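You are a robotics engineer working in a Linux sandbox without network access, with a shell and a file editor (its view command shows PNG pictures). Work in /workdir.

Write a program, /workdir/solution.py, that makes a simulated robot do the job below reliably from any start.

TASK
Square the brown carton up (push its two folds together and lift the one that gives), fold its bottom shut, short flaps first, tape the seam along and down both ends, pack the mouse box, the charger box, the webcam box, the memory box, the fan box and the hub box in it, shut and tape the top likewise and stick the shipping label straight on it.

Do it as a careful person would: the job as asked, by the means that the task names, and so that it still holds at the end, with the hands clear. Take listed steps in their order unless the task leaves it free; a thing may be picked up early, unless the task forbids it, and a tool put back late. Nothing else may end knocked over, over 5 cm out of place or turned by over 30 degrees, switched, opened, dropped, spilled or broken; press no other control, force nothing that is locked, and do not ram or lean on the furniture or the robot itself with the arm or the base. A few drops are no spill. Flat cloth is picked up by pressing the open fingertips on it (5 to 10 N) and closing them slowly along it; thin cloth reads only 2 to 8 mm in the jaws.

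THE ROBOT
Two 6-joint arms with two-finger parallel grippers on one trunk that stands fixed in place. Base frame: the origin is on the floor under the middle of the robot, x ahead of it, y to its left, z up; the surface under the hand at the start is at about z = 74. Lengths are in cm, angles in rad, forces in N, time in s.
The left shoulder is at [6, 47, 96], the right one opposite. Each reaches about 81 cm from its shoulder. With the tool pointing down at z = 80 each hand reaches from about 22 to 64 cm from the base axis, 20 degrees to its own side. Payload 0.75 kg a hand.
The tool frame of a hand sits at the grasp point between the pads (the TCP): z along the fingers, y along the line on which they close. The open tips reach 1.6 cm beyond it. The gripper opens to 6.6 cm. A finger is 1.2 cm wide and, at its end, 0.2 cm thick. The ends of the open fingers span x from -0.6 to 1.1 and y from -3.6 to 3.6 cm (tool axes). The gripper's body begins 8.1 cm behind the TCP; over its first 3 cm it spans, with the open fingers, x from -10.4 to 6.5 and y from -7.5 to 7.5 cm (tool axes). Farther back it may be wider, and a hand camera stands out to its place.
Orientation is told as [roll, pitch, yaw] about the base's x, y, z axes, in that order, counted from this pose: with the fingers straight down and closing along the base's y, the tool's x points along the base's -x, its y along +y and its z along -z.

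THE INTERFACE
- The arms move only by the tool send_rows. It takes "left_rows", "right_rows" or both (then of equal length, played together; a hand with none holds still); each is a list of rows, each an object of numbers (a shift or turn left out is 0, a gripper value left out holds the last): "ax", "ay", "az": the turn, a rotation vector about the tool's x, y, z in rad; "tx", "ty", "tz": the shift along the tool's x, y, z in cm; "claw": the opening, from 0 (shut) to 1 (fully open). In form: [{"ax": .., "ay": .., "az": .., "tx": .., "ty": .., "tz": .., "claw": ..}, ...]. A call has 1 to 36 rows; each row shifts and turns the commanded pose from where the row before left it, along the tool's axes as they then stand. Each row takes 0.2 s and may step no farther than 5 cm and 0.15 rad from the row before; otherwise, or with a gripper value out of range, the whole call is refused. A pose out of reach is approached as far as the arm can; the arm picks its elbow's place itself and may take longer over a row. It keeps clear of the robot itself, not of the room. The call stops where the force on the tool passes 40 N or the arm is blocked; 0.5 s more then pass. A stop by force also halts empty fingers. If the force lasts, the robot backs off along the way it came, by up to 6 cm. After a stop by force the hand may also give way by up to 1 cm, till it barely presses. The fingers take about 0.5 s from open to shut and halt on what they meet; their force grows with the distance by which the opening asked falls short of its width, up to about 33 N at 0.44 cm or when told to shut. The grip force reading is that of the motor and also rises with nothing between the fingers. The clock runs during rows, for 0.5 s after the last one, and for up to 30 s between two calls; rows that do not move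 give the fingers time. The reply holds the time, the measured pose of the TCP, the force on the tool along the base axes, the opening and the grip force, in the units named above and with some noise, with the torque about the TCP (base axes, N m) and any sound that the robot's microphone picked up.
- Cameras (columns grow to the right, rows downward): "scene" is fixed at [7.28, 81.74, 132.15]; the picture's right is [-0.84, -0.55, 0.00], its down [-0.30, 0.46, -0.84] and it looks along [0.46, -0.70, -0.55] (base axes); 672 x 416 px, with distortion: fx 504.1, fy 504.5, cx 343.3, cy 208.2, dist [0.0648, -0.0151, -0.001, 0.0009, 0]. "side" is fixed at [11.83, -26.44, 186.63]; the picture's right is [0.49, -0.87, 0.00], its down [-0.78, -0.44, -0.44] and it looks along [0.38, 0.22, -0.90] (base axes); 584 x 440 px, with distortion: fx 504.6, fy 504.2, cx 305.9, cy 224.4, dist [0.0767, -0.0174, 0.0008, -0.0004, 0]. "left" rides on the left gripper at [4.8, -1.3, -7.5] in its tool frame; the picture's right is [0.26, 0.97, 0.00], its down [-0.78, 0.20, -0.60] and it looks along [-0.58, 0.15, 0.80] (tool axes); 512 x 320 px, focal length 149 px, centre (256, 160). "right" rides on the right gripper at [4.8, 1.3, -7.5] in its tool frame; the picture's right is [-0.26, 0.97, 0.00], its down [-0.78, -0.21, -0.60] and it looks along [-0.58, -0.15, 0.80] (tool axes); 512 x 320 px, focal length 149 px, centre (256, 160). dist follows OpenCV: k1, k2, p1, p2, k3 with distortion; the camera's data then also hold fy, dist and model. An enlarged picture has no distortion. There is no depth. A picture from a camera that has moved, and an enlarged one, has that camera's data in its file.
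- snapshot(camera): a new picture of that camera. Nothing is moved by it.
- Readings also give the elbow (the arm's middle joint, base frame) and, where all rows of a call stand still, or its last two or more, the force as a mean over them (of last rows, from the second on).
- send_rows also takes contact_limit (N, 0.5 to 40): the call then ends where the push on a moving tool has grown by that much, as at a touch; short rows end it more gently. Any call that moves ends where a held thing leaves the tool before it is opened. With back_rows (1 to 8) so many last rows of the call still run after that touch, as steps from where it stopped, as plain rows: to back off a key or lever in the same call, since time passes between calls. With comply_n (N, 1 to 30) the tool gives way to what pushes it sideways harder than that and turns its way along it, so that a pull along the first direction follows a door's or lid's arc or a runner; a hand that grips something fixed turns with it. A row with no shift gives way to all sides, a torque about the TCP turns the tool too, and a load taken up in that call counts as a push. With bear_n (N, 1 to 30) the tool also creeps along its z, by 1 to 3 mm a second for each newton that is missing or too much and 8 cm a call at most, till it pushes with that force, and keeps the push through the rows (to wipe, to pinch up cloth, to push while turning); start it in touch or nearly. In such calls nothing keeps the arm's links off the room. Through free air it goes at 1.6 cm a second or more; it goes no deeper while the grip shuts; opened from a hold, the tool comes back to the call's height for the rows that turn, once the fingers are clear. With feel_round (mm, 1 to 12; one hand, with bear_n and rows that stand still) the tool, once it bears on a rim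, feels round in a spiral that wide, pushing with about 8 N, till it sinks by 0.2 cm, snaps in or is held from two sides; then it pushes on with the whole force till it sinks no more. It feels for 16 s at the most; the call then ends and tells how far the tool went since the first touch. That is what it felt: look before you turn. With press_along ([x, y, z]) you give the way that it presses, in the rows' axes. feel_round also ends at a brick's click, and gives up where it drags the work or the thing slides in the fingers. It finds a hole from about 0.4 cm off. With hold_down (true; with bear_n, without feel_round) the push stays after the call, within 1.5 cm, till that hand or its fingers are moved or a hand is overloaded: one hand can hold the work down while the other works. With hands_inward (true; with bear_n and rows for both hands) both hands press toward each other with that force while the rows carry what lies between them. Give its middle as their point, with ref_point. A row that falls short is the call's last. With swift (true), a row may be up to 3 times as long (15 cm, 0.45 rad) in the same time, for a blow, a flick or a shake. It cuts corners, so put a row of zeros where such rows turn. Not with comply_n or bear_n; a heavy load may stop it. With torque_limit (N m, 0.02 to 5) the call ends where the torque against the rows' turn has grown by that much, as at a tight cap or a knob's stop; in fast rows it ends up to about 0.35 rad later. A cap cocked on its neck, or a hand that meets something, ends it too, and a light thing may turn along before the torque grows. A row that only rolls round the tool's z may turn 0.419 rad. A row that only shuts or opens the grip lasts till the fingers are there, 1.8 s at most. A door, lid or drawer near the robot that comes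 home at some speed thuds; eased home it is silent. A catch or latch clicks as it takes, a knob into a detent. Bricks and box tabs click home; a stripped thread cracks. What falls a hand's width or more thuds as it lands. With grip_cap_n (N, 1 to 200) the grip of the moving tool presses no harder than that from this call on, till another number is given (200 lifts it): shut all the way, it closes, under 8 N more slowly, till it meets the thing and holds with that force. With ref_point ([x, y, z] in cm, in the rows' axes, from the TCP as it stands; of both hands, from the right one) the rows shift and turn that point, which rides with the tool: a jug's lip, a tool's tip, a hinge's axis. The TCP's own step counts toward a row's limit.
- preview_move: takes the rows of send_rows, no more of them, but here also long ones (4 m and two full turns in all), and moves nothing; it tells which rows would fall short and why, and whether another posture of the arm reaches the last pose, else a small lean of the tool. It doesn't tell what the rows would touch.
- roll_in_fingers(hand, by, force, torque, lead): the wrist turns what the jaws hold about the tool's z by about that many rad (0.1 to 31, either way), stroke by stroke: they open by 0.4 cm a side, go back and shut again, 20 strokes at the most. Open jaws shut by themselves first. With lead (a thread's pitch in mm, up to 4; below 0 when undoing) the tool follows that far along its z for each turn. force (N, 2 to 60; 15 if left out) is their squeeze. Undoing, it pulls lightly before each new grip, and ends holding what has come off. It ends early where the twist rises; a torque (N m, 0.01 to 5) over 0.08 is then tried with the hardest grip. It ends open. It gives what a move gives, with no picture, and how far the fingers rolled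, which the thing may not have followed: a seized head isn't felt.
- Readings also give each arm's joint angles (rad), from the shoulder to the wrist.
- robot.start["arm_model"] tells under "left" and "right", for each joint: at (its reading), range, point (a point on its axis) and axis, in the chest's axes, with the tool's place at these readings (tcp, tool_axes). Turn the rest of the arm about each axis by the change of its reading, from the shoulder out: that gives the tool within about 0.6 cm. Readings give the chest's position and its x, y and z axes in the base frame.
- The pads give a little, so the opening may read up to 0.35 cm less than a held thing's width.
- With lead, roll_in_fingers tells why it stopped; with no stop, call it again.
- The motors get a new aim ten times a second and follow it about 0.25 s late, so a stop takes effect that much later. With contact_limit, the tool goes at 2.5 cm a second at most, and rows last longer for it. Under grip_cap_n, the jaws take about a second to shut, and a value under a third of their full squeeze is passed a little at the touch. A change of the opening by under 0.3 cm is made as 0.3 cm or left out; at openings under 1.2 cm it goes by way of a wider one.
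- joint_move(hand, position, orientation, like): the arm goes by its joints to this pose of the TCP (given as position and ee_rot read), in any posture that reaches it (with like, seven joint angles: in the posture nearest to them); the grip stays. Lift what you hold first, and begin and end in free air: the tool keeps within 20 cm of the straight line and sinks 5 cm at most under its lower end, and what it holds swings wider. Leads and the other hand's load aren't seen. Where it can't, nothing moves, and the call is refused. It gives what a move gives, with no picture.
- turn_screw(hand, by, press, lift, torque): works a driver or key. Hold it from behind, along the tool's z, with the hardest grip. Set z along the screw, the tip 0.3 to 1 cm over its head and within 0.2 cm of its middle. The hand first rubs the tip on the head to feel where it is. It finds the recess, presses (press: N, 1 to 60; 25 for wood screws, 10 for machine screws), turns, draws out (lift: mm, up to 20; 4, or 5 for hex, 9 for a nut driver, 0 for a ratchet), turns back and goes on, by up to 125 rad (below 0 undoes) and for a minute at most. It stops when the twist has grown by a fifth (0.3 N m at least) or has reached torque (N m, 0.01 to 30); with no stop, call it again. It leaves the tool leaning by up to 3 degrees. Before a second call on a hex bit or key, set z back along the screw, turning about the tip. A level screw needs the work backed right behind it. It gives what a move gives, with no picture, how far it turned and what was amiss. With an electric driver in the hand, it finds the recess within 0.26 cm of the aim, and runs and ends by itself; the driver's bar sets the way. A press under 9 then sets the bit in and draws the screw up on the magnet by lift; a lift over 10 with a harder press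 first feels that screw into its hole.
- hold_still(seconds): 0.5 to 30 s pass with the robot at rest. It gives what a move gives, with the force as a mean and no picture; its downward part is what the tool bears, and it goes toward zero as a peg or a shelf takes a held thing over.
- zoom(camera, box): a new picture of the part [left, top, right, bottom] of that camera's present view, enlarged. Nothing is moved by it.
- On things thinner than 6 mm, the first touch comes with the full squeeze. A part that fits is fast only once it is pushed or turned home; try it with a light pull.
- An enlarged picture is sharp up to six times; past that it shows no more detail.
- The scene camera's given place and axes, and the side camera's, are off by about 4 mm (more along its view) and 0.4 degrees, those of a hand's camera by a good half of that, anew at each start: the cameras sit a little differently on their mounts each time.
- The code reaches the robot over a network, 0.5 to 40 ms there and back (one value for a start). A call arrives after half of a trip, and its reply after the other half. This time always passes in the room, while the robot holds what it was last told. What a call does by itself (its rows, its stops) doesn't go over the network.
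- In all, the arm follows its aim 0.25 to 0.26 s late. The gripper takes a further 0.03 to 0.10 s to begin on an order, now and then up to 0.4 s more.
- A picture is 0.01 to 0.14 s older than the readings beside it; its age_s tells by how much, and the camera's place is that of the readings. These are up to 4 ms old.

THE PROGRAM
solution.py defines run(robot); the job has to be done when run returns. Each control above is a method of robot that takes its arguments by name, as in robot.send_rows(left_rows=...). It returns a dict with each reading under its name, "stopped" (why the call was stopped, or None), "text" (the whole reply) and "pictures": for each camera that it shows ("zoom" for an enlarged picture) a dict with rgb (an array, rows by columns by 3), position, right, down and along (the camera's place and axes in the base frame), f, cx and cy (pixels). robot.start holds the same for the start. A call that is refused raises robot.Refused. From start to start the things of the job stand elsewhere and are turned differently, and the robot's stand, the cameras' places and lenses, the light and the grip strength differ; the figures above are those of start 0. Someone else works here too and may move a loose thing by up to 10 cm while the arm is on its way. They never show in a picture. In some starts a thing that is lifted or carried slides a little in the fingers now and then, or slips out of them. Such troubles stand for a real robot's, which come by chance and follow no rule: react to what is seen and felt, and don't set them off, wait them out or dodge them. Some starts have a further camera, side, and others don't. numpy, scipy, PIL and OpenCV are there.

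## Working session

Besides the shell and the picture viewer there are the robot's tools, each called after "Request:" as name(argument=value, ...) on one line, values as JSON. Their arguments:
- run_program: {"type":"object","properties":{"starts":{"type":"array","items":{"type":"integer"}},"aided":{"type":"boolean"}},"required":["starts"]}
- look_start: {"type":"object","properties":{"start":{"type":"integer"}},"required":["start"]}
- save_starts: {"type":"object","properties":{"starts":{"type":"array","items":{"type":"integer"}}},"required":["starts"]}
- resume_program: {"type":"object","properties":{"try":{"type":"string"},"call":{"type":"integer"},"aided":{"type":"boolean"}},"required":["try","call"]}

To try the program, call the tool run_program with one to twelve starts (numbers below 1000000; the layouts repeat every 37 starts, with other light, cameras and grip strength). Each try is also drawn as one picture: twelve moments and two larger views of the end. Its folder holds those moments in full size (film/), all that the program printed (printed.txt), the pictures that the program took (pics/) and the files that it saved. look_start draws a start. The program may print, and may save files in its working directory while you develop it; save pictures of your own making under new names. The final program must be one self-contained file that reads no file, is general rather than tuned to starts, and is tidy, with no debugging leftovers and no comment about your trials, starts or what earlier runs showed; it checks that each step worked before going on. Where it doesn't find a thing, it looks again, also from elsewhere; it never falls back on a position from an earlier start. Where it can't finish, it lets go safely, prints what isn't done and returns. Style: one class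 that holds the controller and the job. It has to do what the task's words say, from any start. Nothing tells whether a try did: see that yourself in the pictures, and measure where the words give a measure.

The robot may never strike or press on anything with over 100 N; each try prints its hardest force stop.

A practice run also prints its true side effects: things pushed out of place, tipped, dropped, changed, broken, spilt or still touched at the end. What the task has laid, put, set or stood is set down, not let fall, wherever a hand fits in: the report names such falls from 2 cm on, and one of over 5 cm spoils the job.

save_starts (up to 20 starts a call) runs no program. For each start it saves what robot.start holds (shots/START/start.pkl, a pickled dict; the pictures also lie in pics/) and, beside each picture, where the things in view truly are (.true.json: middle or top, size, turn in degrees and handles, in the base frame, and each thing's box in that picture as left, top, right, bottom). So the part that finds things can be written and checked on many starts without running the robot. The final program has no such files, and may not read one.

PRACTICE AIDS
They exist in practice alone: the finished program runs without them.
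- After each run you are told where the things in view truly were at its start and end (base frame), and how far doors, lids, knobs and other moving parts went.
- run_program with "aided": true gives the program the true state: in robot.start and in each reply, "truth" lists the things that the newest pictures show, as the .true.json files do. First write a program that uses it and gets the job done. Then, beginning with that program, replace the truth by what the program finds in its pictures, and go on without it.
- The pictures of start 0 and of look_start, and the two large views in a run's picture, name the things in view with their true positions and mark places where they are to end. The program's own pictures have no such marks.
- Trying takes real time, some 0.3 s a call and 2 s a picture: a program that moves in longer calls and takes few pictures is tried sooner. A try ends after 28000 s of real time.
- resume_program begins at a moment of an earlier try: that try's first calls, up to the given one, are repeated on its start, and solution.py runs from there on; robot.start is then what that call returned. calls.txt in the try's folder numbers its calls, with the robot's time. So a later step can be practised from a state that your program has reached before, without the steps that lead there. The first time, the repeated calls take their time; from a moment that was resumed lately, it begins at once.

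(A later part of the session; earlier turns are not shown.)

```bash
cd /workdir && cat p/g_job.py | sed -n 420,800p
```

```text
        frame = self.hover('carton', runs, 5.3)
        halfway = at_height(crate - 2.5 * AHEAD, 87.2)
        self.clamp_and_turn(compose(frame, (grip, np.eye(3)))[0], halfway, 95)
        again = halfway + 3.9 * AHEAD
        self.move({hand: [clamping(side, again + rise * UP, roll, 2.5) for roll, rise in ((0, 3), (SQUARE, 3))]
                   for hand, side in SIDE.items()})
        end = crate + vec(-2, 0, 3.3)
        self.clamp_and_turn(again, end, 92)
        self.move({hand: [clamping(side, end + 16 * UP, 0, 8)] for hand, side in SIDE.items()})
        self.things['carton'], self.taped_shut = thing('crate', crate, 0, np.zeros(5)), False
        self.find('carton', HANDS)

    def bend_flaps(self, pose_at, angles, seconds, leave):
        """Bends two opposite flaps of the open carton with both hands, and holds them till they have set."""
        runs = {hand: [shifted(pose_at(side, angles[0]), 7 * UP)] + [pose_at(side, angle) for angle in angles]
                for hand, side in SIDE.items()}
        frame = self.hover('carton', runs, 0)
        self.move({hand: run[1:2] for hand, run in runs.items()}, 12, frame)
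        self.settle(*HANDS)
        self.move({hand: run[2:] for hand, run in runs.items()}, 6, frame)
        self.wait(seconds)
        self.move({hand: [pose_at(side, angle) for angle in leave] + [shifted(pose_at(side, leave[-1] * .75), 8 * UP)]
                   for hand, side in SIDE.items()}, 8, frame)

    def spread_long_flaps(self):
        self.bend_flaps(inside_long_flap, np.linspace(15, -150, 12), 4, (-110, -85, -60))
        self.things['carton'].angles[3:] = -SQUARE
        if self.find('carton', HANDS, [3, 4]).angles[3:].max() > np.radians(-70):
            raise RuntimeError('a long flap does not stay out')

    def fold_top_short_flaps(self):
        for push in 150, 154:
            self.bend_flaps(at_short_middle, np.linspace(-15, push, 9), 18, (85, 60))
            self.things['carton'].angles[1:3] = np.radians(87)
            if self.find('carton', HANDS, [1, 2]).angles[1:3].min() > np.radians(82):
                return
        raise RuntimeError('a short flap does not stay down')

    def shove_to_tape_place(self):
        self.park(RIGHT)
        frame = self.hover('carton', {LEFT: [shifted(shoving(12), 12 * UP), shoving(12), shoving(-10)]}, FULL_OPENING)
        end = vec(frame[0][0], self.tape_place[1], frame[0][2]), np.eye(3)
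        self.move({LEFT: [shoving(12), shoving(1)]}, 10, frame)
        self.settle(LEFT)
        self.move({LEFT: [compose(frame, shoving(0)), compose(end, shoving(0))]}, 4)
        self.move({LEFT: [shoving(12), shifted(shoving(12), 12 * UP)]}, 10, end)
        self.things['carton'].pose = end
        self.find('carton', [LEFT])

    # ------------------------------------------------------------ tape and label

    def rearing_way(self, home):
        """The way up from the gun's place that has most room and does not overtax the shoulder."""
        others = np.vstack([PLATFORM, self.solids('gun')])
        points = np.vstack([lattice(shape('gun', ())[0], 3), hand_points(AT_HANDLE, 2)])
        hanging = compose((self.tape_place + vec(0, -20, 93), np.eye(3)), rolling(9, 0, 10))

        def way_along(pull):
            """It swings no more than the wrist needs."""
            way, swing = [home], 0
            for share, rise in (.2, 0), (.4, 0), (.6, 0), (.8, 0), (1, 0), (1, 4), (1, 9):
                for swing in np.arange(swing, 2, .1):
                    pose = compose(home, reared(share * pull + rise * UP, 1.1 * share + .015 * rise, swing))
                    if backward(RIGHT, compose(pose, AT_HANDLE), self.error[RIGHT], margin=.1) is not None:
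                        break
                way.append(pose)
            return way + [hanging]

        def merit(way):
            tools = [compose(pose, AT_HANDLE) for pose in way]
            if self.posture(RIGHT, tools) is None:
                return -99
            levers = [norm((np.array([place - WRIST_TO_TOOL * axes[:, 2], place]) - SHOULDER[RIGHT])[:, :2])
                      for place, axes in tools]
            room = min(gap_between(place + points @ axes.T, others) for place, axes in filled(way)[2:])
            return min(room, 2) - .3 * max(0, np.max(np.dot(levers, (1.53, .85))) - 125)

        pulls = itertools.product((14, 18, 22, 26, 30), (0, .15, -.15, .3, .45))
        return max((way_along(-length * mix(AHEAD, ACROSS, angle)) for length, angle in pulls), key=merit)

    def grip_gun(self, load):
        left_at = self.things['gun'].pose
        frame = self.close_in(RIGHT, 'gun', AT_HANDLE, 4.6, 5)
        if norm(frame[0] - left_at[0]) > 2.5:
            self.gun_home = frame
        self.move({RIGHT: [AT_HANDLE]}, 6, frame)
        self.settle(RIGHT, within=.3)
        self.grip(RIGHT, 0)
        self.handle_width = self.width(RIGHT)
        if abs(self.handle_width - 2.1) > .3:
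            raise RuntimeError('the tape gun is not in the fingers')
        self.hold(RIGHT, 'gun', load)

    def let_go_of_gun(self):
        self.release(RIGHT, 4.6)
        self.things['gun'].pose = self.gun_home
        self.move({RIGHT: [shifted(self.aim(RIGHT), 12 * UP)]})
        self.find('gun', [RIGHT])

    def slide_gun_home(self):
        for _ in range(3):
            if apart(self.things['gun'].pose, self.gun_home) < 1:
                return
            self.grip_gun(0)
            self.move_gun([self.gun_home], 4)
            self.let_go_of_gun()
        if apart(self.things['gun'].pose, self.gun_home) > 2:
            raise RuntimeError('the tape gun does not come to its place')

    def take_gun(self):
        """Takes the gun by its handle and rears it up, so that it hangs from the fingers."""
        self.grip_gun(4.4)
        self.move_gun(self.rearing_way(self.things['gun'].pose)[1:], 8)

    def move_gun(self, poses, speed, frame=(np.zeros(3), np.eye(3))):
        self.move({RIGHT: [self.holding(RIGHT, pose) for pose in poses]}, speed, frame)

    def gauge_gun(self, side=-1):
        """Looks how the gun sits.

        It has twisted away from the end that it last pressed on, by as much as the jaws have opened.
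        """
        arm = self.arm[RIGHT]
        twist = np.interp(self.width(RIGHT) - self.handle_width, (0, .23, .45, .7, 1.1),
                          np.radians((0, 10, 17, 24, 32)))
        arm.grasp = compose((0 * UP, turn(UP * (-side * twist - heading(-arm.grasp[1][:, 0])))), arm.grasp)
        self.things['gun'].pose = compose(self.at(RIGHT), arm.grasp)
        self.gauge(RIGHT, vec(1, .15, .5, .04, .12, .04))

    def put_gun_back(self):
        way = self.rearing_way(self.gun_home)[::-1]
        self.move_gun(way[:1], 10)
        self.gauge_gun()
        self.move_gun(way, 8)
        self.let_go_of_gun()

    def roll(self, speed, *steps):
        """Moves the hanging gun along the seam, as little askew as the wrist allows."""
        frame = self.things['carton'].pose
        for skew in np.arange(.05, .5, .02):
            tools = [self.holding(RIGHT, compose(frame, rolling(*step, skew))) for step in steps]
            to_spare = skew > .18 or backward(RIGHT, tools[-1], self.error[RIGHT], margin=.13) is not None
            if to_spare and self.track(RIGHT, filled([self.aim(RIGHT)] + tools)[1:], self.arm[RIGHT].wish):
                break
        self.move({RIGHT: tools}, speed)

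    def roller_height(self):
        return compose(self.things['gun'].pose, (ROLLER, np.eye(3)))[0][2] - self.things['carton'].pose[0][2] - LID

    def feel_roller(self):
        """While the roller bears on the lid, learns how far the gun has slid through the fingers."""
        arm = self.arm[RIGHT]
        arm.grasp = compose(arm.grasp, ((self.roller_height() - 1.2) * AHEAD, np.eye(3)))

    def tape_end(self, side, tilt, torque):
        """Rolls the tape up the far end (side 1) or down the near one.

        A straight grip gives way before the roller presses enough, so the hand turns on till the handle jams in it.
        """
        heights = [-4.6, -1.25] if side > 0 else [-1.25, -4.85]
        self.roll(6, (13.3 * side, -3.3 - .8 * side, tilt))
        self.settle(RIGHT, within=.35)
        free, inward = self.aim(RIGHT), -side * self.things['carton'].pose[1][:, 0]
        rest, twist = self.reading['right_torque'][1], 0
        self.move({RIGHT: [shifted(free, 1.4 * inward)]}, 5)
        for _ in range(3):
            rise = (self.aim(RIGHT)[0] - free[0]) * UP
            while (lacking := torque - side * (rest - self.reading['right_torque'][1])) > .06:
                twist += np.clip(.2 * lacking, .035, .15)
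                if twist > .65:
                    raise RuntimeError('the roller finds no hold on the end of the carton')
                pressed = shifted(free, rise + (1.4 + twist) * inward)
                self.move({RIGHT: [compose(pressed, (0 * UP, turn(UP * side * twist)))]}, 5)
            self.gauge_gun(side)
            for height in heights:
                way = height - self.roller_height()
                self.move({RIGHT: [shifted(self.aim(RIGHT), (way + np.clip(way, -.2, .2)) * UP)]}, 1.2)
            if len(re.findall(r'\brip\b', self.reading['text'])) >= 2:
                break
            heights, torque = [height + .2 * np.sign(height + 2.5) for height in heights], torque + .1
        self.move({RIGHT: [lifted(free, self.aim(RIGHT)[0][2] + 2.5 - side)]}, 6)
        self.gauge_gun(side)

    def check_tape(self):
        """Makes sure that the seam and both ends are more orange than the card beside them.

        The tape glares in some views, so the best view of each place counts.
        """
        frame, solids = self.things['carton'].pose, self.solids()
        path = [((side * 11.4, 0, LID - down), side * AHEAD) for side in (1, -1) for down in (1.2, 2.7, 4.3)]
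        path += [((along, 0, LID + .1), UP) for along in np.linspace(-9, 9, 11)]
        middles, normals = np.transpose(path, (1, 0, 2)) @ frame[1].T
        points = frame[0] + middles[:, None] + np.outer((-1.2, 1.2, -5, 5), frame[1][:, 1])
        self.park(LEFT)
        far, near = ([(side * out, across, LID + rise) for out in (23, 19) for across in (-8, -12, -16)
                      for rise in (4, 8, 12, 16)]
                     for side in (1, -1))
        above = [(along, across, LID + rise) for rise in (16, 20) for across in (-13, -9) for along in (0, -5)]
        views = [view for eyes, point, radius in ((far, points[1], 8), (above, points[11], 13), (near, points[4], 8))
                 for view in self.peer(RIGHT, frame[0] + np.dot(eyes, frame[1].T), point.mean(0), radius)]
        self.park(RIGHT)
        excess = np.full(len(path), -9.)
        for view in views + self.look(frame[0] + LID * UP, 14):
            seen = in_sight(view, (points + .3 * normals[:, None]).reshape(-1, 3), solids).reshape(-1, 4)
            seen &= (unit(view.pose[0] - points) * normals[:, None]).sum(2) > .2
            saturation = np.ma.array(sample(balanced(view)[1], project(view, points)), mask=~seen)
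            excess = np.maximum(excess, (saturation[:, :2].mean(1) - saturation[:, 2:].mean(1)).filled(-9))
        far_end, near_end, seam = excess[1:3].max(), excess[4:6].max(), np.median(excess[6:])
        if min(excess[excess > -9].min(initial=1), far_end, near_end, seam) < .05:
            raise RuntimeError('the tape does not run all along the seam and down both ends')

    def tape_seam(self):
        """Runs the tape up the far end, along the seam and down the near end."""
        self.close_long_flaps()
        self.take_gun()
        self.roll(10, (13.3, 3, 10))
        self.gauge_gun()
        frame = self.find('carton').pose
        self.tape_end(1, 8, 1.1)
        self.roll(5, (13, 3, 10), (10, 3, 10))
        self.roll(2.5, (10, -.3, 10))
        self.feel_roller()
        self.roll(3, (10, -.6, 10), (5, -.6, 10))
        self.taped_shut = True
        self.move({LEFT: [leaning(1, vec(-2, across, LID + rise))
                          for across, rise in ((-1.3, 1.5), (5.5, 1.5), (5.5, -2))]}, 7, frame)
        self.roll(4, (-10.7, -.6, 10))
        self.feel_roller()
        self.roll(3, (-11, 1.5, 10), (-14, 1.5, 15))
        self.roll(8, (-14, .5, 35))
        self.tape_end(-1, 60, .87)
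        self.roll(6, (-16, -2, 40), (-17, 9, 20))
        self.move({LEFT: [leaning(1, vec(-2, 16, LID + 8))]}, 15, frame)
        self.move_gun([shifted(rolling(-8, 12, -40), -16 * ACROSS)], 15, frame)
        self.put_gun_back()
        self.slide_gun_home()
        self.find('carton')
        self.check_tape()

    def peel_label(self):
        """Takes the label by its free end, with the hand swung so that it can go on to the carton."""
        feeder = self.things['feeder'].pose
        onward = compose(inverse(feeder), self.things['carton'].pose)

        def way(swing):
            laying = [compose(onward, at_label(point, swing)) for point in LAYING]
            return [at_label(point, swing) for point in PEELING] + laying

        def merit(swing):
            """The hand needs room, and its wrist should not have to straighten."""
            run = [compose(feeder, pose) for pose in way(swing)]
            joints = self.posture(RIGHT, run)
            if joints is None:
                return -9
            bend = np.abs(self.track(RIGHT, filled(run), joints))[:, 4].min()
            room = gap_between(hand_points(run[1], 3), np.vstack([PLATFORM, self.solids('feeder')]))
            return min(1.5, room) + min(1, 4 * bend)

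        self.park(LEFT)
        self.swing = max((-.5, .5, -.25, .25, -.75, .75, 0), key=merit)
        peel = way(self.swing)[:len(PEELING)]
        feeder = self.hover('feeder', {RIGHT: way(self.swing)}, 3)
        self.move({RIGHT: peel[1:2]}, 10, feeder)
        self.settle(RIGHT)
        self.move({RIGHT: peel[2:3]}, 5, feeder)
        self.settle(RIGHT, within=.15)
        self.grip(RIGHT, 0)
        self.move({RIGHT: peel[3:]}, 3, feeder)
        left_behind = self.spot('feeder', self.things['feeder'], self.look(feeder[0], 12))
        if left_behind and left_behind.colour > .45:
            raise RuntimeError('the label is still on its feeder')

    def lay_label(self):
        """Lays the label beside the tape from its far edge on; the left hand holds it while the right one lets go."""
        frame = self.find('carton').pose
        lay = [at_label(point, self.swing) for point in LAYING]
        hold = [leaning(1, LABEL_EDGE + vec(-2.5, 1, rise), .7) for rise in (7, 2, -.8)]
        direct = filled([self.aim(RIGHT)] + [compose(frame, pose) for pose in lay])
        if not self.track(RIGHT, direct, self.arm[RIGHT].wish):
            self.approach(RIGHT, lay, frame)
        self.move({RIGHT: lay[:2]}, 10, frame)
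        self.settle(RIGHT, within=.15)
        self.move({RIGHT: lay[2:]}, 3, frame)
        self.approach(LEFT, hold, frame, 0)
        self.move({LEFT: hold[1:]}, 5, frame)
        self.grip(RIGHT, 1.3)
        self.move({RIGHT: [shifted(lay[-1], way) for way in (vec(-3, 0, .3), vec(-5, 0, 8))]}, 4, frame)
        self.move({LEFT: hold[:1]}, 8, frame)
        self.park(LEFT)

    def press_label(self):
        dabs = [fingertips(LABEL_EDGE + vec(along, 0, rise), mix(-UP, AHEAD, .5), -AHEAD)
                for along in np.linspace(-.7, -10.7, 9) for rise in (1, -.5, 1)]
        frame = self.hover('carton', {RIGHT: [shifted(dabs[0], 4 * UP)] + dabs}, 4)
        self.move({RIGHT: dabs[:1]}, 8, frame)
        self.move({RIGHT: dabs[1:]}, 3, frame)
        self.move({RIGHT: [shifted(dabs[-1], 6 * UP)]}, 8, frame)
        self.park(RIGHT)
        place, axes = compose(self.find('carton').pose, (LABEL_EDGE - LABEL[0] / 2 * AHEAD, np.eye(3)))
        label = self.spot('label', thing('label', place, axes=axes), self.look(place, 11))
        if not label or norm(turn_of(label.pose[1] @ axes.T)) > .15:
            raise RuntimeError('the label does not lie straight on the carton')

    # ------------------------------------------------------------ the whole job

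    def steps(self):
        return [('find the things', self.survey),
                ('make room', self.make_room),
                ('square the carton up', self.square_up),
                ('stand it up', self.stand_up),
                ('fold the short bottom flaps', self.fold_bottom_short_flaps),
                ('shut and tape the bottom', self.tape_seam),
                ('turn the carton over', self.turn_over),
                ('spread its long flaps', self.spread_long_flaps),
                *((f'pack the {name} box', functools.partial(self.pack, name)) for name in PACKING),
                ('fold the short top flaps', self.fold_top_short_flaps),
                ('push the carton to the tape gun', self.shove_to_tape_place),
                ('shut and tape the top', self.tape_seam),
                ('peel the label off', self.peel_label),
                ('lay it on the carton', self.lay_label),
                ('press it down', self.press_label),
                ('take the hands away', functools.partial(self.park, *HANDS))]

    def back_off(self, hand):
        """Stops pressing on what the hand may touch, and draws it back: along its fingers if it can, then upward."""
        if norm(self.lag(hand)) > .6:
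            self.move({hand: [shifted(self.aim(hand), min(2 * norm(self.lag(hand)), 4) * unit(self.lag(hand)))]}, 6)
        for rise in 0, 4:
            pose = self.aim(hand)
            for way in rise * UP - 5 * pose[1][:, 2], 3 * UP - 3 * pose[1][:, 2], 5 * UP:
                if self.track(hand, straight(pose, shifted(pose, way), 4), self.arm[hand].wish):
                    self.move({hand: [shifted(pose, way)]}, 6)
                    break

    def free_hand(self, hand):
        """Puts down what the hand holds, or looks where it has fallen, and draws the hand back."""
        name, width = self.arm[hand].held, self.width(hand)
        if name == 'gun' and width > 1.5:
            self.back_off(hand)
            return self.put_gun_back()
        if name in BOXES and width > 1.5:
            return self.set_box_down(hand)
        if name == 'carton' and width > .1:
            lowest = corners(solids_of(self.things[name]))[..., 2].min()
            self.move({hand: [shifted(self.aim(hand), (TABLE - lowest) * UP)]}, 4)
        if name or width > .1:
            self.release(hand, min(FULL_OPENING, width + 1.5))
        self.back_off(hand)
        if name not in (None, 'carton'):
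            self.find_fallen(name, hand)

    def recover(self):
        """Takes the hands away, and looks at the carton anew."""
        for hand in LEFT, RIGHT:
            self.free_hand(hand)
        self.park(*HANDS)
        if 'carton' in self.things:
            flaps = () if self.taped_shut else range(1, 5)
            self.find('carton', loose=[0] if self.things['carton'].kind == 'lying' else flaps)

    def attempt(self, *actions):
        """Whether the actions went through."""
        try:
            for action in actions:
                action()
        except Exception as trouble:
            print('Trouble:', trouble)
            return False
        return True

    def work(self):
        steps = self.steps()
        for done, (_, step) in enumerate(steps):
            if not self.attempt(step) and not any(self.attempt(self.recover, step) for _ in range(RETRIES)):
                self.attempt(self.recover)
                return print('Not done:', '; '.join(title for title, _ in steps[done:]))


def run(robot):
    Packer(robot).work()
```

```bash
cd /workdir && cat p/e_arms.py p/f_look.py
```

```text
# ---------------------------------------------------------------- the robot at work

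TABLE_TOP = np.array([block((10, -90, 70), (110, 90, TABLE))])
BACKDROP = np.array([block((72, -90, TABLE), (110, 90, 130))])
CARRYING_HEIGHT = 93.
RETRIES = 3


def finger_points(opening):
    return np.array([(x * (.6 + .29 * back), side * (opening / 2 + outer * (.25 + .27 * back)), TIP - back)
                     for back in (0, 1.2, 2.5, 4, 5.5, 7.1) for x in (-1, 0, 1) for side in (-1, 1)
                     for outer in (0, 1)])


BODY_POINTS = lattice(HAND_BODY, 3.8)


def hand_points(pose, opening):
    return pose[0] + np.vstack([finger_points(opening), BODY_POINTS]) @ pose[1].T


def gap_between(points, solids):
    return distances(points, solids).min(initial=99)


def steps_needed(start, end, speed):
    turned = norm(turn_of(end[1] @ start[1].T))
    return int(max(norm(end[0] - start[0]) / (.2 * speed), turned / min(.12, .012 * speed))) + 1


def straight(start, end, count):
    """Poses in even steps after the start, up to the end."""
    spin = turn_of(end[1] @ start[1].T)
    return [(start[0] + share * (end[0] - start[0]), turn(share * spin) @ start[1])
            for share in np.arange(1, count + 1) / count]


def filled(poses):
    return poses[:1] + [pose for start, end in zip(poses, poses[1:])
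                        for pose in straight(start, end, steps_needed(start, end, 15))]


def apart(first, second):
    """How far two poses differ; a tenth of a radian counts as a centimetre."""
    return max(norm(first[0] - second[0]), 10 * norm(turn_of(first[1] @ second[1].T)))


def lifted(pose, height):
    return at_height(pose[0], height), pose[1]


class Packer:
    """Keeps what is known of the arms, the cameras and the things, and does the job step by step."""

    def __init__(self, robot):
        self.robot, self.reading, self.cameras = robot, robot.start, robot.start['pictures']
        self.error = {camera: np.zeros(len(NO_ERROR) if camera in HANDS else 6) for camera in self.cameras}
        self.mount = {camera: view_of(camera, picture, None, None).told for camera, picture in self.cameras.items()}
        self.arm = {hand: SimpleNamespace(held=None, grasp=None, load=0., way=np.zeros(6)) for hand in HANDS}
        for hand in HANDS:
            self.mount[hand] = compose(inverse(forward(hand, self.joints(hand))[0]), self.mount[hand])
            self.take_over(hand)
        self.things, self.wood, self.taped_shut = {}, dict.fromkeys(self.cameras, 255 * WOOD), False
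        self.wood_end = self.gun_home = self.handle_width = self.swing = None
        self.flat_place = self.stand_place = self.tape_place = self.packing_place = None

    # ------------------------------------------------------------ moving

    def joints(self, hand):
        return np.delete(self.reading[hand + '_joint angles'], 2) * MIRROR[hand]

    def width(self, hand):
        return self.reading[hand + '_width']

    def tool(self, hand, joints):
        return forward(hand, joints, self.error[hand])[0]

    def at(self, hand):
        return self.tool(hand, self.joints(hand))

    def aim(self, hand):
        return self.tool(hand, self.arm[hand].wish)

    def lag(self, hand):
        """How far the tool is kept from its aim."""
        return self.at(hand)[0] - self.aim(hand)[0]

    def take_over(self, hand):
        """Goes on from where the arm is."""
        arm = self.arm[hand]
        arm.wish, arm.bias, arm.synced = self.joints(hand), np.zeros(6), False
        arm.command = forward(hand, arm.wish)[0]

    def heed(self, reading):
        """Takes in the reply to a move."""
        self.reading = reading
        for hand, arm in self.arm.items():
            if arm.held:
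                self.things[arm.held].pose = compose(self.at(hand), arm.grasp)
        if reading['stopped'] or 'out of reach' in reading['text']:
            for hand in HANDS:
                self.take_over(hand)
            raise RuntimeError(f"the arm stopped short ({reading['stopped'] or 'out of reach'})")

    def sync(self, hand):
        """In free air, brings the arm by its joints to the commanded pose that is kept here."""
        arm = self.arm[hand]
        (place, axes), arm.synced = arm.command, False
        with contextlib.suppress(self.robot.Refused):
            self.heed(self.robot.joint_move(hand=hand, position=place.tolist(),
                                            like=np.insert(arm.wish * MIRROR[hand], 2, 0).tolist(),
                                            orientation=Rotation.from_matrix(axes @ DOWNWARD).as_euler('xyz').tolist()))
            arm.synced = True

    def row(self, hand, joints):
        """The row that brings the arm to these joint angles, for all its sag and friction."""
        arm = self.arm[hand]
        sag, friction = sag_and_friction(hand, joints, arm.load)
        arm.way = np.clip(arm.way + 4 * (joints - arm.wish) / friction, -1, 1)
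        arm.bias, arm.wish = arm.bias * np.exp(-1.5 * np.abs(joints - arm.wish).max()), joints
        shift, axes = compose(inverse(arm.command), forward(hand, joints - sag + arm.way * friction + arm.bias)[0])
        spin = turn_of(axes)
        share = 1 / max(1, norm(shift) / 4.95, norm(spin) / .148)
        arm.command = compose(arm.command, (share * shift, turn(share * spin)))
        return dict(zip(('tx', 'ty', 'tz', 'ax', 'ay', 'az'), (share * np.r_[shift, spin]).tolist()))

    def play(self, paths, opening=None):
        """Sends the arms along equally long lists of joint angles."""
        for start in range(0, max(map(len, paths.values())), 36):
            rows = {hand + '_rows': [self.row(hand, joints) for joints in path[start:start + 36]]
                    for hand, path in paths.items()}
            for hand_rows in rows.values() if opening is not None else ():
                hand_rows[0]['claw'] = float(np.clip(opening / FULL_OPENING, 0, 1))
            self.heed(self.robot.send_rows(**rows))

    def wait(self, seconds):
        self.reading = self.robot.hold_still(seconds=seconds)

    def grip(self, hand, opening):
        self.play({hand: [self.arm[hand].wish] * 4}, opening)

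    def hold(self, hand, name, load=0.):
        arm = self.arm[hand]
        arm.held, arm.grasp, arm.load = name, compose(inverse(self.at(hand)), self.things[name].pose), load

    def release(self, hand, opening):
        self.arm[hand].held, self.arm[hand].load = None, 0.
        self.grip(hand, opening)

    def holding(self, hand, pose):
        """The tool pose that gives the held thing this pose."""
        return compose(pose, inverse(self.arm[hand].grasp))

    def settle(self, *hands, within=.2):
        """In free air, trims the command till the tools are at their aims."""
        for _ in range(3):
            astray = [hand for hand in hands if norm(self.lag(hand)) > within
                      or norm(turn_of(self.at(hand)[1].T @ self.aim(hand)[1])) > .015]
            if not astray:
                return
            for hand in astray:
                arm = self.arm[hand]
                miss = arm.wish - self.joints(hand)
                miss *= np.abs(miss) > .0012
                way = np.where(miss, np.sign(miss), arm.way)
                caution = .3 * (way - arm.way) * sag_and_friction(hand, arm.wish, arm.load)[1]
                arm.bias, arm.way = arm.bias + miss.clip(-.03, .03) - caution, way
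            self.play({hand: [self.arm[hand].wish] * 2 for hand in astray})

    def track(self, hand, poses, joints):
        """The joint angles for a run of close poses; None if the arm cannot follow it."""
        path = [joints]
        for pose in poses:
            path.append(backward(hand, pose, self.error[hand], path[-1]))
            if path[-1] is None or np.abs(path[-1] - path[-2]).max() > .9:
                return None
        return path[1:]

    def posture(self, hand, poses):
        """Joint angles at the first pose from which the arm can go through them all; None if there are none."""
        first = backward(hand, poses[0], self.error[hand], margin=-9)
        if first is None:
            return None
        flipped = np.r_[first[:3], wrap(first[3] + np.pi), -first[4], wrap(first[5] + np.pi)]
        run = filled(poses)
        paths = (self.track(hand, run, joints) for joints in (first, flipped))
        return next((path[0] for path in paths if path), None)

    def move(self, goals, speed=15., frame=(np.zeros(3), np.eye(3))):
        """Takes the tools through their lists of poses, in straight lines and in step."""
        runs = {hand: [self.aim(hand)] for hand in goals}
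        for poses in zip(*goals.values()):
            ends = dict(zip(goals, (compose(frame, pose) for pose in poses)))
            count = max(steps_needed(runs[hand][-1], ends[hand], speed) for hand in goals)
            for hand in goals:
                runs[hand] += straight(runs[hand][-1], ends[hand], count)
        paths = {hand: self.track(hand, run[1:], self.arm[hand].wish) for hand, run in runs.items()}
        if None in paths.values():
            raise RuntimeError('a pose is out of reach')
        self.play(paths)

    def solids(self, *without):
        return np.vstack([NOTHING] + [solids_of(item) for name, item in self.things.items() if name not in without])

    def arm_solids(self, hand):
        return arm_solids(hand, self.joints(hand), self.error[hand], self.width(hand))

    def obstacles(self, hand):
        other = RIGHT if hand == LEFT else LEFT
        return np.vstack([TABLE_TOP, BACKDROP, PLATFORM, self.arm_solids(other), self.solids(self.arm[hand].held)])

    def joint_line(self, hand, start, end):
        """Joint angles in even steps that fit in rows."""
        count = int(np.abs(end - start).max() / .125) + 1
        while True:
            path = list(np.linspace(start, end, count + 1))
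            poses = [self.tool(hand, joints) for joints in path]
            worst = max(max(norm(a[0] - b[0]) / 4.2, norm(turn_of(a[1].T @ b[1])) / .125)
                        for a, b in zip(poses, poses[1:]))
            if worst <= 1:
                return path[1:]
            count = int(count * worst) + 1

    def route(self, hand, goal):
        """Joint angles that lead to the goal, clear of all that is known."""
        arm, obstacles = self.arm[hand], self.obstacles(hand)
        carried = [lattice(placed(shape(self.things[arm.held].kind, ())[0], arm.grasp), 3)] if arm.held else []
        local = np.vstack([finger_points(self.width(hand)), BODY_POINTS] + carried)

        def gaps(joints):
            (place, axes), elbow, wrist, _ = forward(hand, joints, self.error[hand])
            return np.minimum(distances(place + local @ axes.T, obstacles).min(1),
                              distances(np.linspace(elbow, wrist, 7), obstacles).min(1) - 5)

        def above(joints):
            pose = self.tool(hand, joints)
            inward = unit(at_height(SHOULDER[hand] - pose[0], 0))
            ways = 6 * UP, 14 * UP + 4 * inward, 24 * UP + 10 * inward, 8 * UP - 8 * pose[1][:, 2], 10 * UP - 3 * inward
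            found = (backward(hand, shifted(pose, way), self.error[hand], joints) for way in ways)
            return [()] + [(tuple(joints),) for joints in found if joints is not None]

        @functools.lru_cache(None)
        def leg(start, end, margin):
            path = self.joint_line(hand, vec(*start), vec(*end))
            return path if all((gaps(joints) >= np.minimum(margin, least)).all() for joints in path) else None

        least = np.minimum(gaps(arm.wish), gaps(goal)) - .3
        middle, dice = (arm.wish + goal) / 2, np.random.default_rng(0)
        scattered = middle - vec(0, .4, 0, 0, 0, 0) + dice.normal(0, .4, (12, 6))
        vias = [PARK * MIRROR[hand], *scattered.clip(LOWEST + .1, HIGHEST - .1)]
        routes = [(tuple(arm.wish), *out, *via, *back, tuple(goal)) for out, via, back in
                  itertools.product(above(arm.wish), [()] + [(tuple(via),) for via in vias], above(goal))]
        routes.sort(key=lambda stops: norm(np.diff(stops, axis=0) * (2, 2, 2, 1, 1, .5)).sum())
        for margin, stops in itertools.product((3, 1.3, .2), routes):
            if all(leg(*ends, margin) for ends in zip(stops, stops[1:])):
                return [joints for ends in zip(stops, stops[1:]) for joints in leg(*ends, margin)]
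        raise RuntimeError('the arm finds no free way')

    def pass_straight_wrist(self, hand, path):
        """Rows steer the wrist badly while it is straight, so the arm goes by its joints there if it can."""
        before = copy.copy(self.arm[hand])
        for joints in path:
            self.row(hand, joints)
        self.sync(hand)
        if not self.arm[hand].synced:
            self.arm[hand] = before
            self.play({hand: path})
            if np.abs(self.joints(hand) - path[-1]).max() > .5:
                self.take_over(hand)
                raise RuntimeError('the arm does not get past its straight wrist')

    def travel(self, hand, goal, opening=None):
        if np.abs(goal - self.arm[hand].wish).max() > 1e-3 or opening is not None:
            path = self.route(hand, goal) + [goal]
            for bent, part in itertools.groupby(path, lambda joints: joints is goal or abs(joints[4]) > .25):
                if bent:
                    self.play({hand: list(part)}, opening)
                else:
                    self.pass_straight_wrist(hand, list(part))
        if not self.arm[hand].synced:
            self.sync(hand)

    def approach(self, hand, poses, frame=(np.zeros(3), np.eye(3)), opening=None):
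        """Travels to the first pose, in a posture from which the others can be followed."""
        goal = self.posture(hand, [compose(frame, pose) for pose in poses])
        if goal is None:
            raise RuntimeError('a pose is out of reach')
        self.travel(hand, goal, opening)

    def park(self, *hands):
        for hand in hands:
            self.travel(hand, PARK * MIRROR[hand])

    # ------------------------------------------------------------ looking

    def picture(self, camera, box):
        joints = self.joints(camera) if camera in HANDS else None
        hidden = np.vstack([PLATFORM] + [grown(self.arm_solids(hand), .3) for hand in HANDS])
        view = view_of(camera, self.robot.zoom(camera=camera, box=box)['pictures']['zoom'], joints, hidden)
        view.pose = camera_pose(view, self.error[camera])
        view.wood = wood_in(view, grown(self.solids(), 1), self.wood[camera])
        return view

    def look(self, point, radius, hands=(), fixed=True):
        """Enlarged pictures of what is round the point, from these hands and from the fixed cameras."""
        views = []
        for camera, picture in self.cameras.items():
            if camera in hands or fixed and camera not in HANDS:
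                eye, axes = compose(self.at(camera), self.mount[camera]) if camera in HANDS else self.mount[camera]
                local, size = (point - eye) @ axes, vec(*picture['rgb'].shape[1::-1])
                scale = picture['f'] / max(local[2], 1)
                middle, half = local[:2] * scale + (picture['cx'], picture['cy']), radius * scale * vec(1.3, 1)
                low, high = np.clip([middle - half, middle + half], 0, size)
                if local[2] > 1 and (high - low).min() > 12:
                    views.append(self.picture(camera, np.r_[low, high].astype(int).tolist()))
        return views

    def look_around(self):
        """Pictures of the whole table, from the fixed cameras and from many postures of the free hands."""
        free = [hand for hand in HANDS if not self.arm[hand].held]
        self.park(*free)
        views = [view for point in ((48, 38, 76), (62, 3, 82), (48, -36, 76)) for view in self.look(vec(*point), 24)]
        for hand in free:
            for joints in CALIBRATION_POSTURES * MIRROR[hand]:
                if gap_between(hand_points(self.tool(hand, joints), FULL_OPENING), self.solids()) > 4:
                    self.travel(hand, joints)
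                    self.wait(.5)
                    views.append(self.picture(hand, [76, 0, 436, 225]))
            self.park(hand)
        return views

    def peer(self, hand, eyes, point, radius):
        """Pictures of the point from the first of these places that the hand's camera can reach, if there is one."""
        obstacles = self.obstacles(hand)
        for eye, roll in itertools.product(eyes, np.radians((0, 30, -30, 60, -60, 90, -90, 120, -120, 150, -150, 180))):
            axes = axes_from(point - eye, np.cross(point - eye, UP)) @ turn(UP * roll) @ turn(-.35 * AHEAD)
            pose = compose((eye, axes), inverse(self.mount[hand]))
            joints = backward(hand, pose, self.error[hand], margin=.1)
            if joints is not None and gap_between(hand_points(pose, FULL_OPENING), obstacles) > 2:
                self.travel(hand, joints, FULL_OPENING)
                return self.look(point, radius, [hand], fixed=False)
        return []

    def spot(self, name, item, views, half=None, loose=(), slack=0.):
        """The thing as the views show it, near its place or in a field round that; None if they do not."""
        axes = np.abs(item.pose[1].T)
        freedom = np.r_[axes @ ON_TABLE[:3], axes @ ON_TABLE[3:], [.1 * (i in loose) for i in range(len(item.angles))]]
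        match = best_match(item, views, self.solids(name), freedom, half)
        if not match:
            return None
        needed = .8 if name == 'carton' else .85 if apart(match.pose, item.pose) < 2 else .97
        return match if match.rating + slack > needed else None

    def find(self, name, hands=(), loose=()):
        """Looks where a thing is expected, then round about, then from many places."""
        item = self.things[name]
        ends = corners(solids_of(item)).reshape(-1, 3)
        middle, radius = ends.mean(0), norm(np.ptp(ends, axis=0)) * .45 + 3
        match = (self.spot(name, item, self.look(middle, radius, hands), None, loose)
                 or self.spot(name, item, self.look(middle, radius + 12, hands), (13, 13), loose)
                 or self.spot(name, item, self.look_around(), (35, 60), loose))
        if not match:
            raise RuntimeError(f'the {name} is not to be seen')
        self.things[name] = thing(match.kind, match.pose[0], 0, match.angles, match.pose[1])
        for hand, arm in self.arm.items():
            if arm.held == name:
                self.hold(hand, name, arm.load)
        return self.things[name]

    def find_fallen(self, name, hand):
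        """Looks for a thing that has slipped out of the hand: on the table, or on or in the carton."""
        place, axes = self.things[name].pose
        rest = TABLE + (BOXES[name][2] / 2 if name in BOXES else REST_HEIGHT[name])
        guesses = [thing(name, at_height(place, rest + height), heading(axes[:, 0])) for height in (0, .9, 3.2, 4.5)]
        self.things[name], carton = guesses[0], solids_of(self.things['carton'])
        views = self.look(guesses[0].pose[0], 20, [hand], fixed=False)
        self.park(hand)
        views += self.look(guesses[0].pose[0], 20)

        def supported(place):
            return (place[2] < rest + .5) == (gap_between(at_height(place, TABLE + .4)[None], carton) > .5)

        matches = [self.spot(name, guess, views, (14, 14)) for guess in guesses]
        matches = [match for match in matches if match and supported(match.pose[0])]
        if matches:
            place, axes = max(matches, key=lambda match: match.rating).pose
            self.things[name] = thing(name, place, axes=axes)

    def hover(self, name, runs, opening=None):
        """Brings the hands to the first of their poses at a thing, and makes sure that it is there."""
        for _ in range(4):
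            before = self.things[name].pose
            for hand, poses in runs.items():
                self.approach(hand, poses, before, opening)
            after = self.find(name, list(runs)).pose
            if apart(before, after) < 2:
                return after
        raise RuntimeError(f'the {name} does not stay in place')

    def close_in(self, hand, name, grasp, opening, height):
        """Brings the open fingers close above their place on a thing, and makes sure that it is still there."""
        for _ in range(3):
            frame = self.hover(name, {hand: [shifted(grasp, (height + 4) * UP), grasp]}, opening)
            self.move({hand: [shifted(grasp, height * UP)]}, 10, frame)
            self.settle(hand)
            if apart(frame, self.find(name, [hand]).pose) < .6:
                return frame
        raise RuntimeError(f'the {name} does not stay in place')

    def gauge(self, hand, freedom):
        """Looks how the held thing sits in the fingers."""
        arm = self.arm[hand]
        item = self.things[arm.held]
        radius = norm(np.ptp(corners(solids_of(item)).reshape(-1, 3), axis=0)) / 2 + 3
        match = fit(item, self.look(item.pose[0], radius, [hand]), self.solids(arm.held), freedom, (2., 1., .5))
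        if match.quality > .5:
            item.pose = match.pose
            self.hold(hand, arm.held, arm.load)

    def learn_table(self, views, solids):
        """Learns the colour that the wood has in each camera, and where it gives way to the white table on the left."""
        for camera in self.cameras:
            colours = [table_colours(view, solids) for view in views if view.camera == camera]
            self.wood[camera] = np.median(np.vstack([255 * WOOD] + colours), 0)
        for view in views:
            view.wood = wood_in(view, solids, self.wood[view.camera])
        images = [balanced(view)[1] for view in views]
        for strip in grid(vec(50, 58, TABLE), 18, 16, 1):
            self.wood_end = strip[0, 1]
            saturation = np.concatenate([sample(image, project(view, strip)[None])[0][in_sight(view, strip, solids)]
                                         for view, image in zip(views, images)])
            if np.sum(saturation < .16) > .7 * len(saturation):
                break

    def survey(self):
        """Calibrates arms and cameras against each other, and finds the things."""
        for hand in HANDS:
            self.sync(hand)
        self.things = {}
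        views = self.look_around()
        rays = matched_rays(views)
        if adjust(views, self.error, rays, (.08, .04, .02, .01, .005, .003)) < 100:
            raise RuntimeError('the cameras share too little to be calibrated')

        def locate(name, guess, half):
            match = self.spot(name, guess, views, half, slack=.2)
            if not match:
                raise RuntimeError(f'the {name} is not to be seen')
            self.things[name] = match

        flat = thing('lying', (40, 8, TABLE), -SQUARE, (np.radians(88), 0, 0, 0, 0))
        self.learn_table(views, grown(solids_of(flat), 4))
        locate('carton', flat, (22, 25))
        self.learn_table(views, grown(self.solids(), 1))
        locate('gun', thing('gun', (44, -32, TABLE + REST_HEIGHT['gun'])), (20, 28))
        locate('feeder', thing('feeder', (52, -46, TABLE + REST_HEIGHT['feeder'])), (26, 24))
        for name in 'mouse', 'webcam', 'memory', 'fan', 'charger', 'hub':
            guess = thing(name, (52, self.wood_end / 2 - 14, TABLE + BOXES[name][2] / 2))
            locate(name, guess, (24, self.wood_end / 2 + 10))
        for _ in range(2):
            adjust(views, self.error, rays, (.003, .002), list(self.things.values()))
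            for name, item in self.things.items():
                self.things[name] = fit(item, views, self.solids(name), np.r_[ON_TABLE, 0 * item.angles], (.6, .4))
        self.things = {name: thing(item.kind, item.pose[0], 0, item.angles, item.pose[1])
                       for name, item in self.things.items()}
        self.lay_out_work()
```

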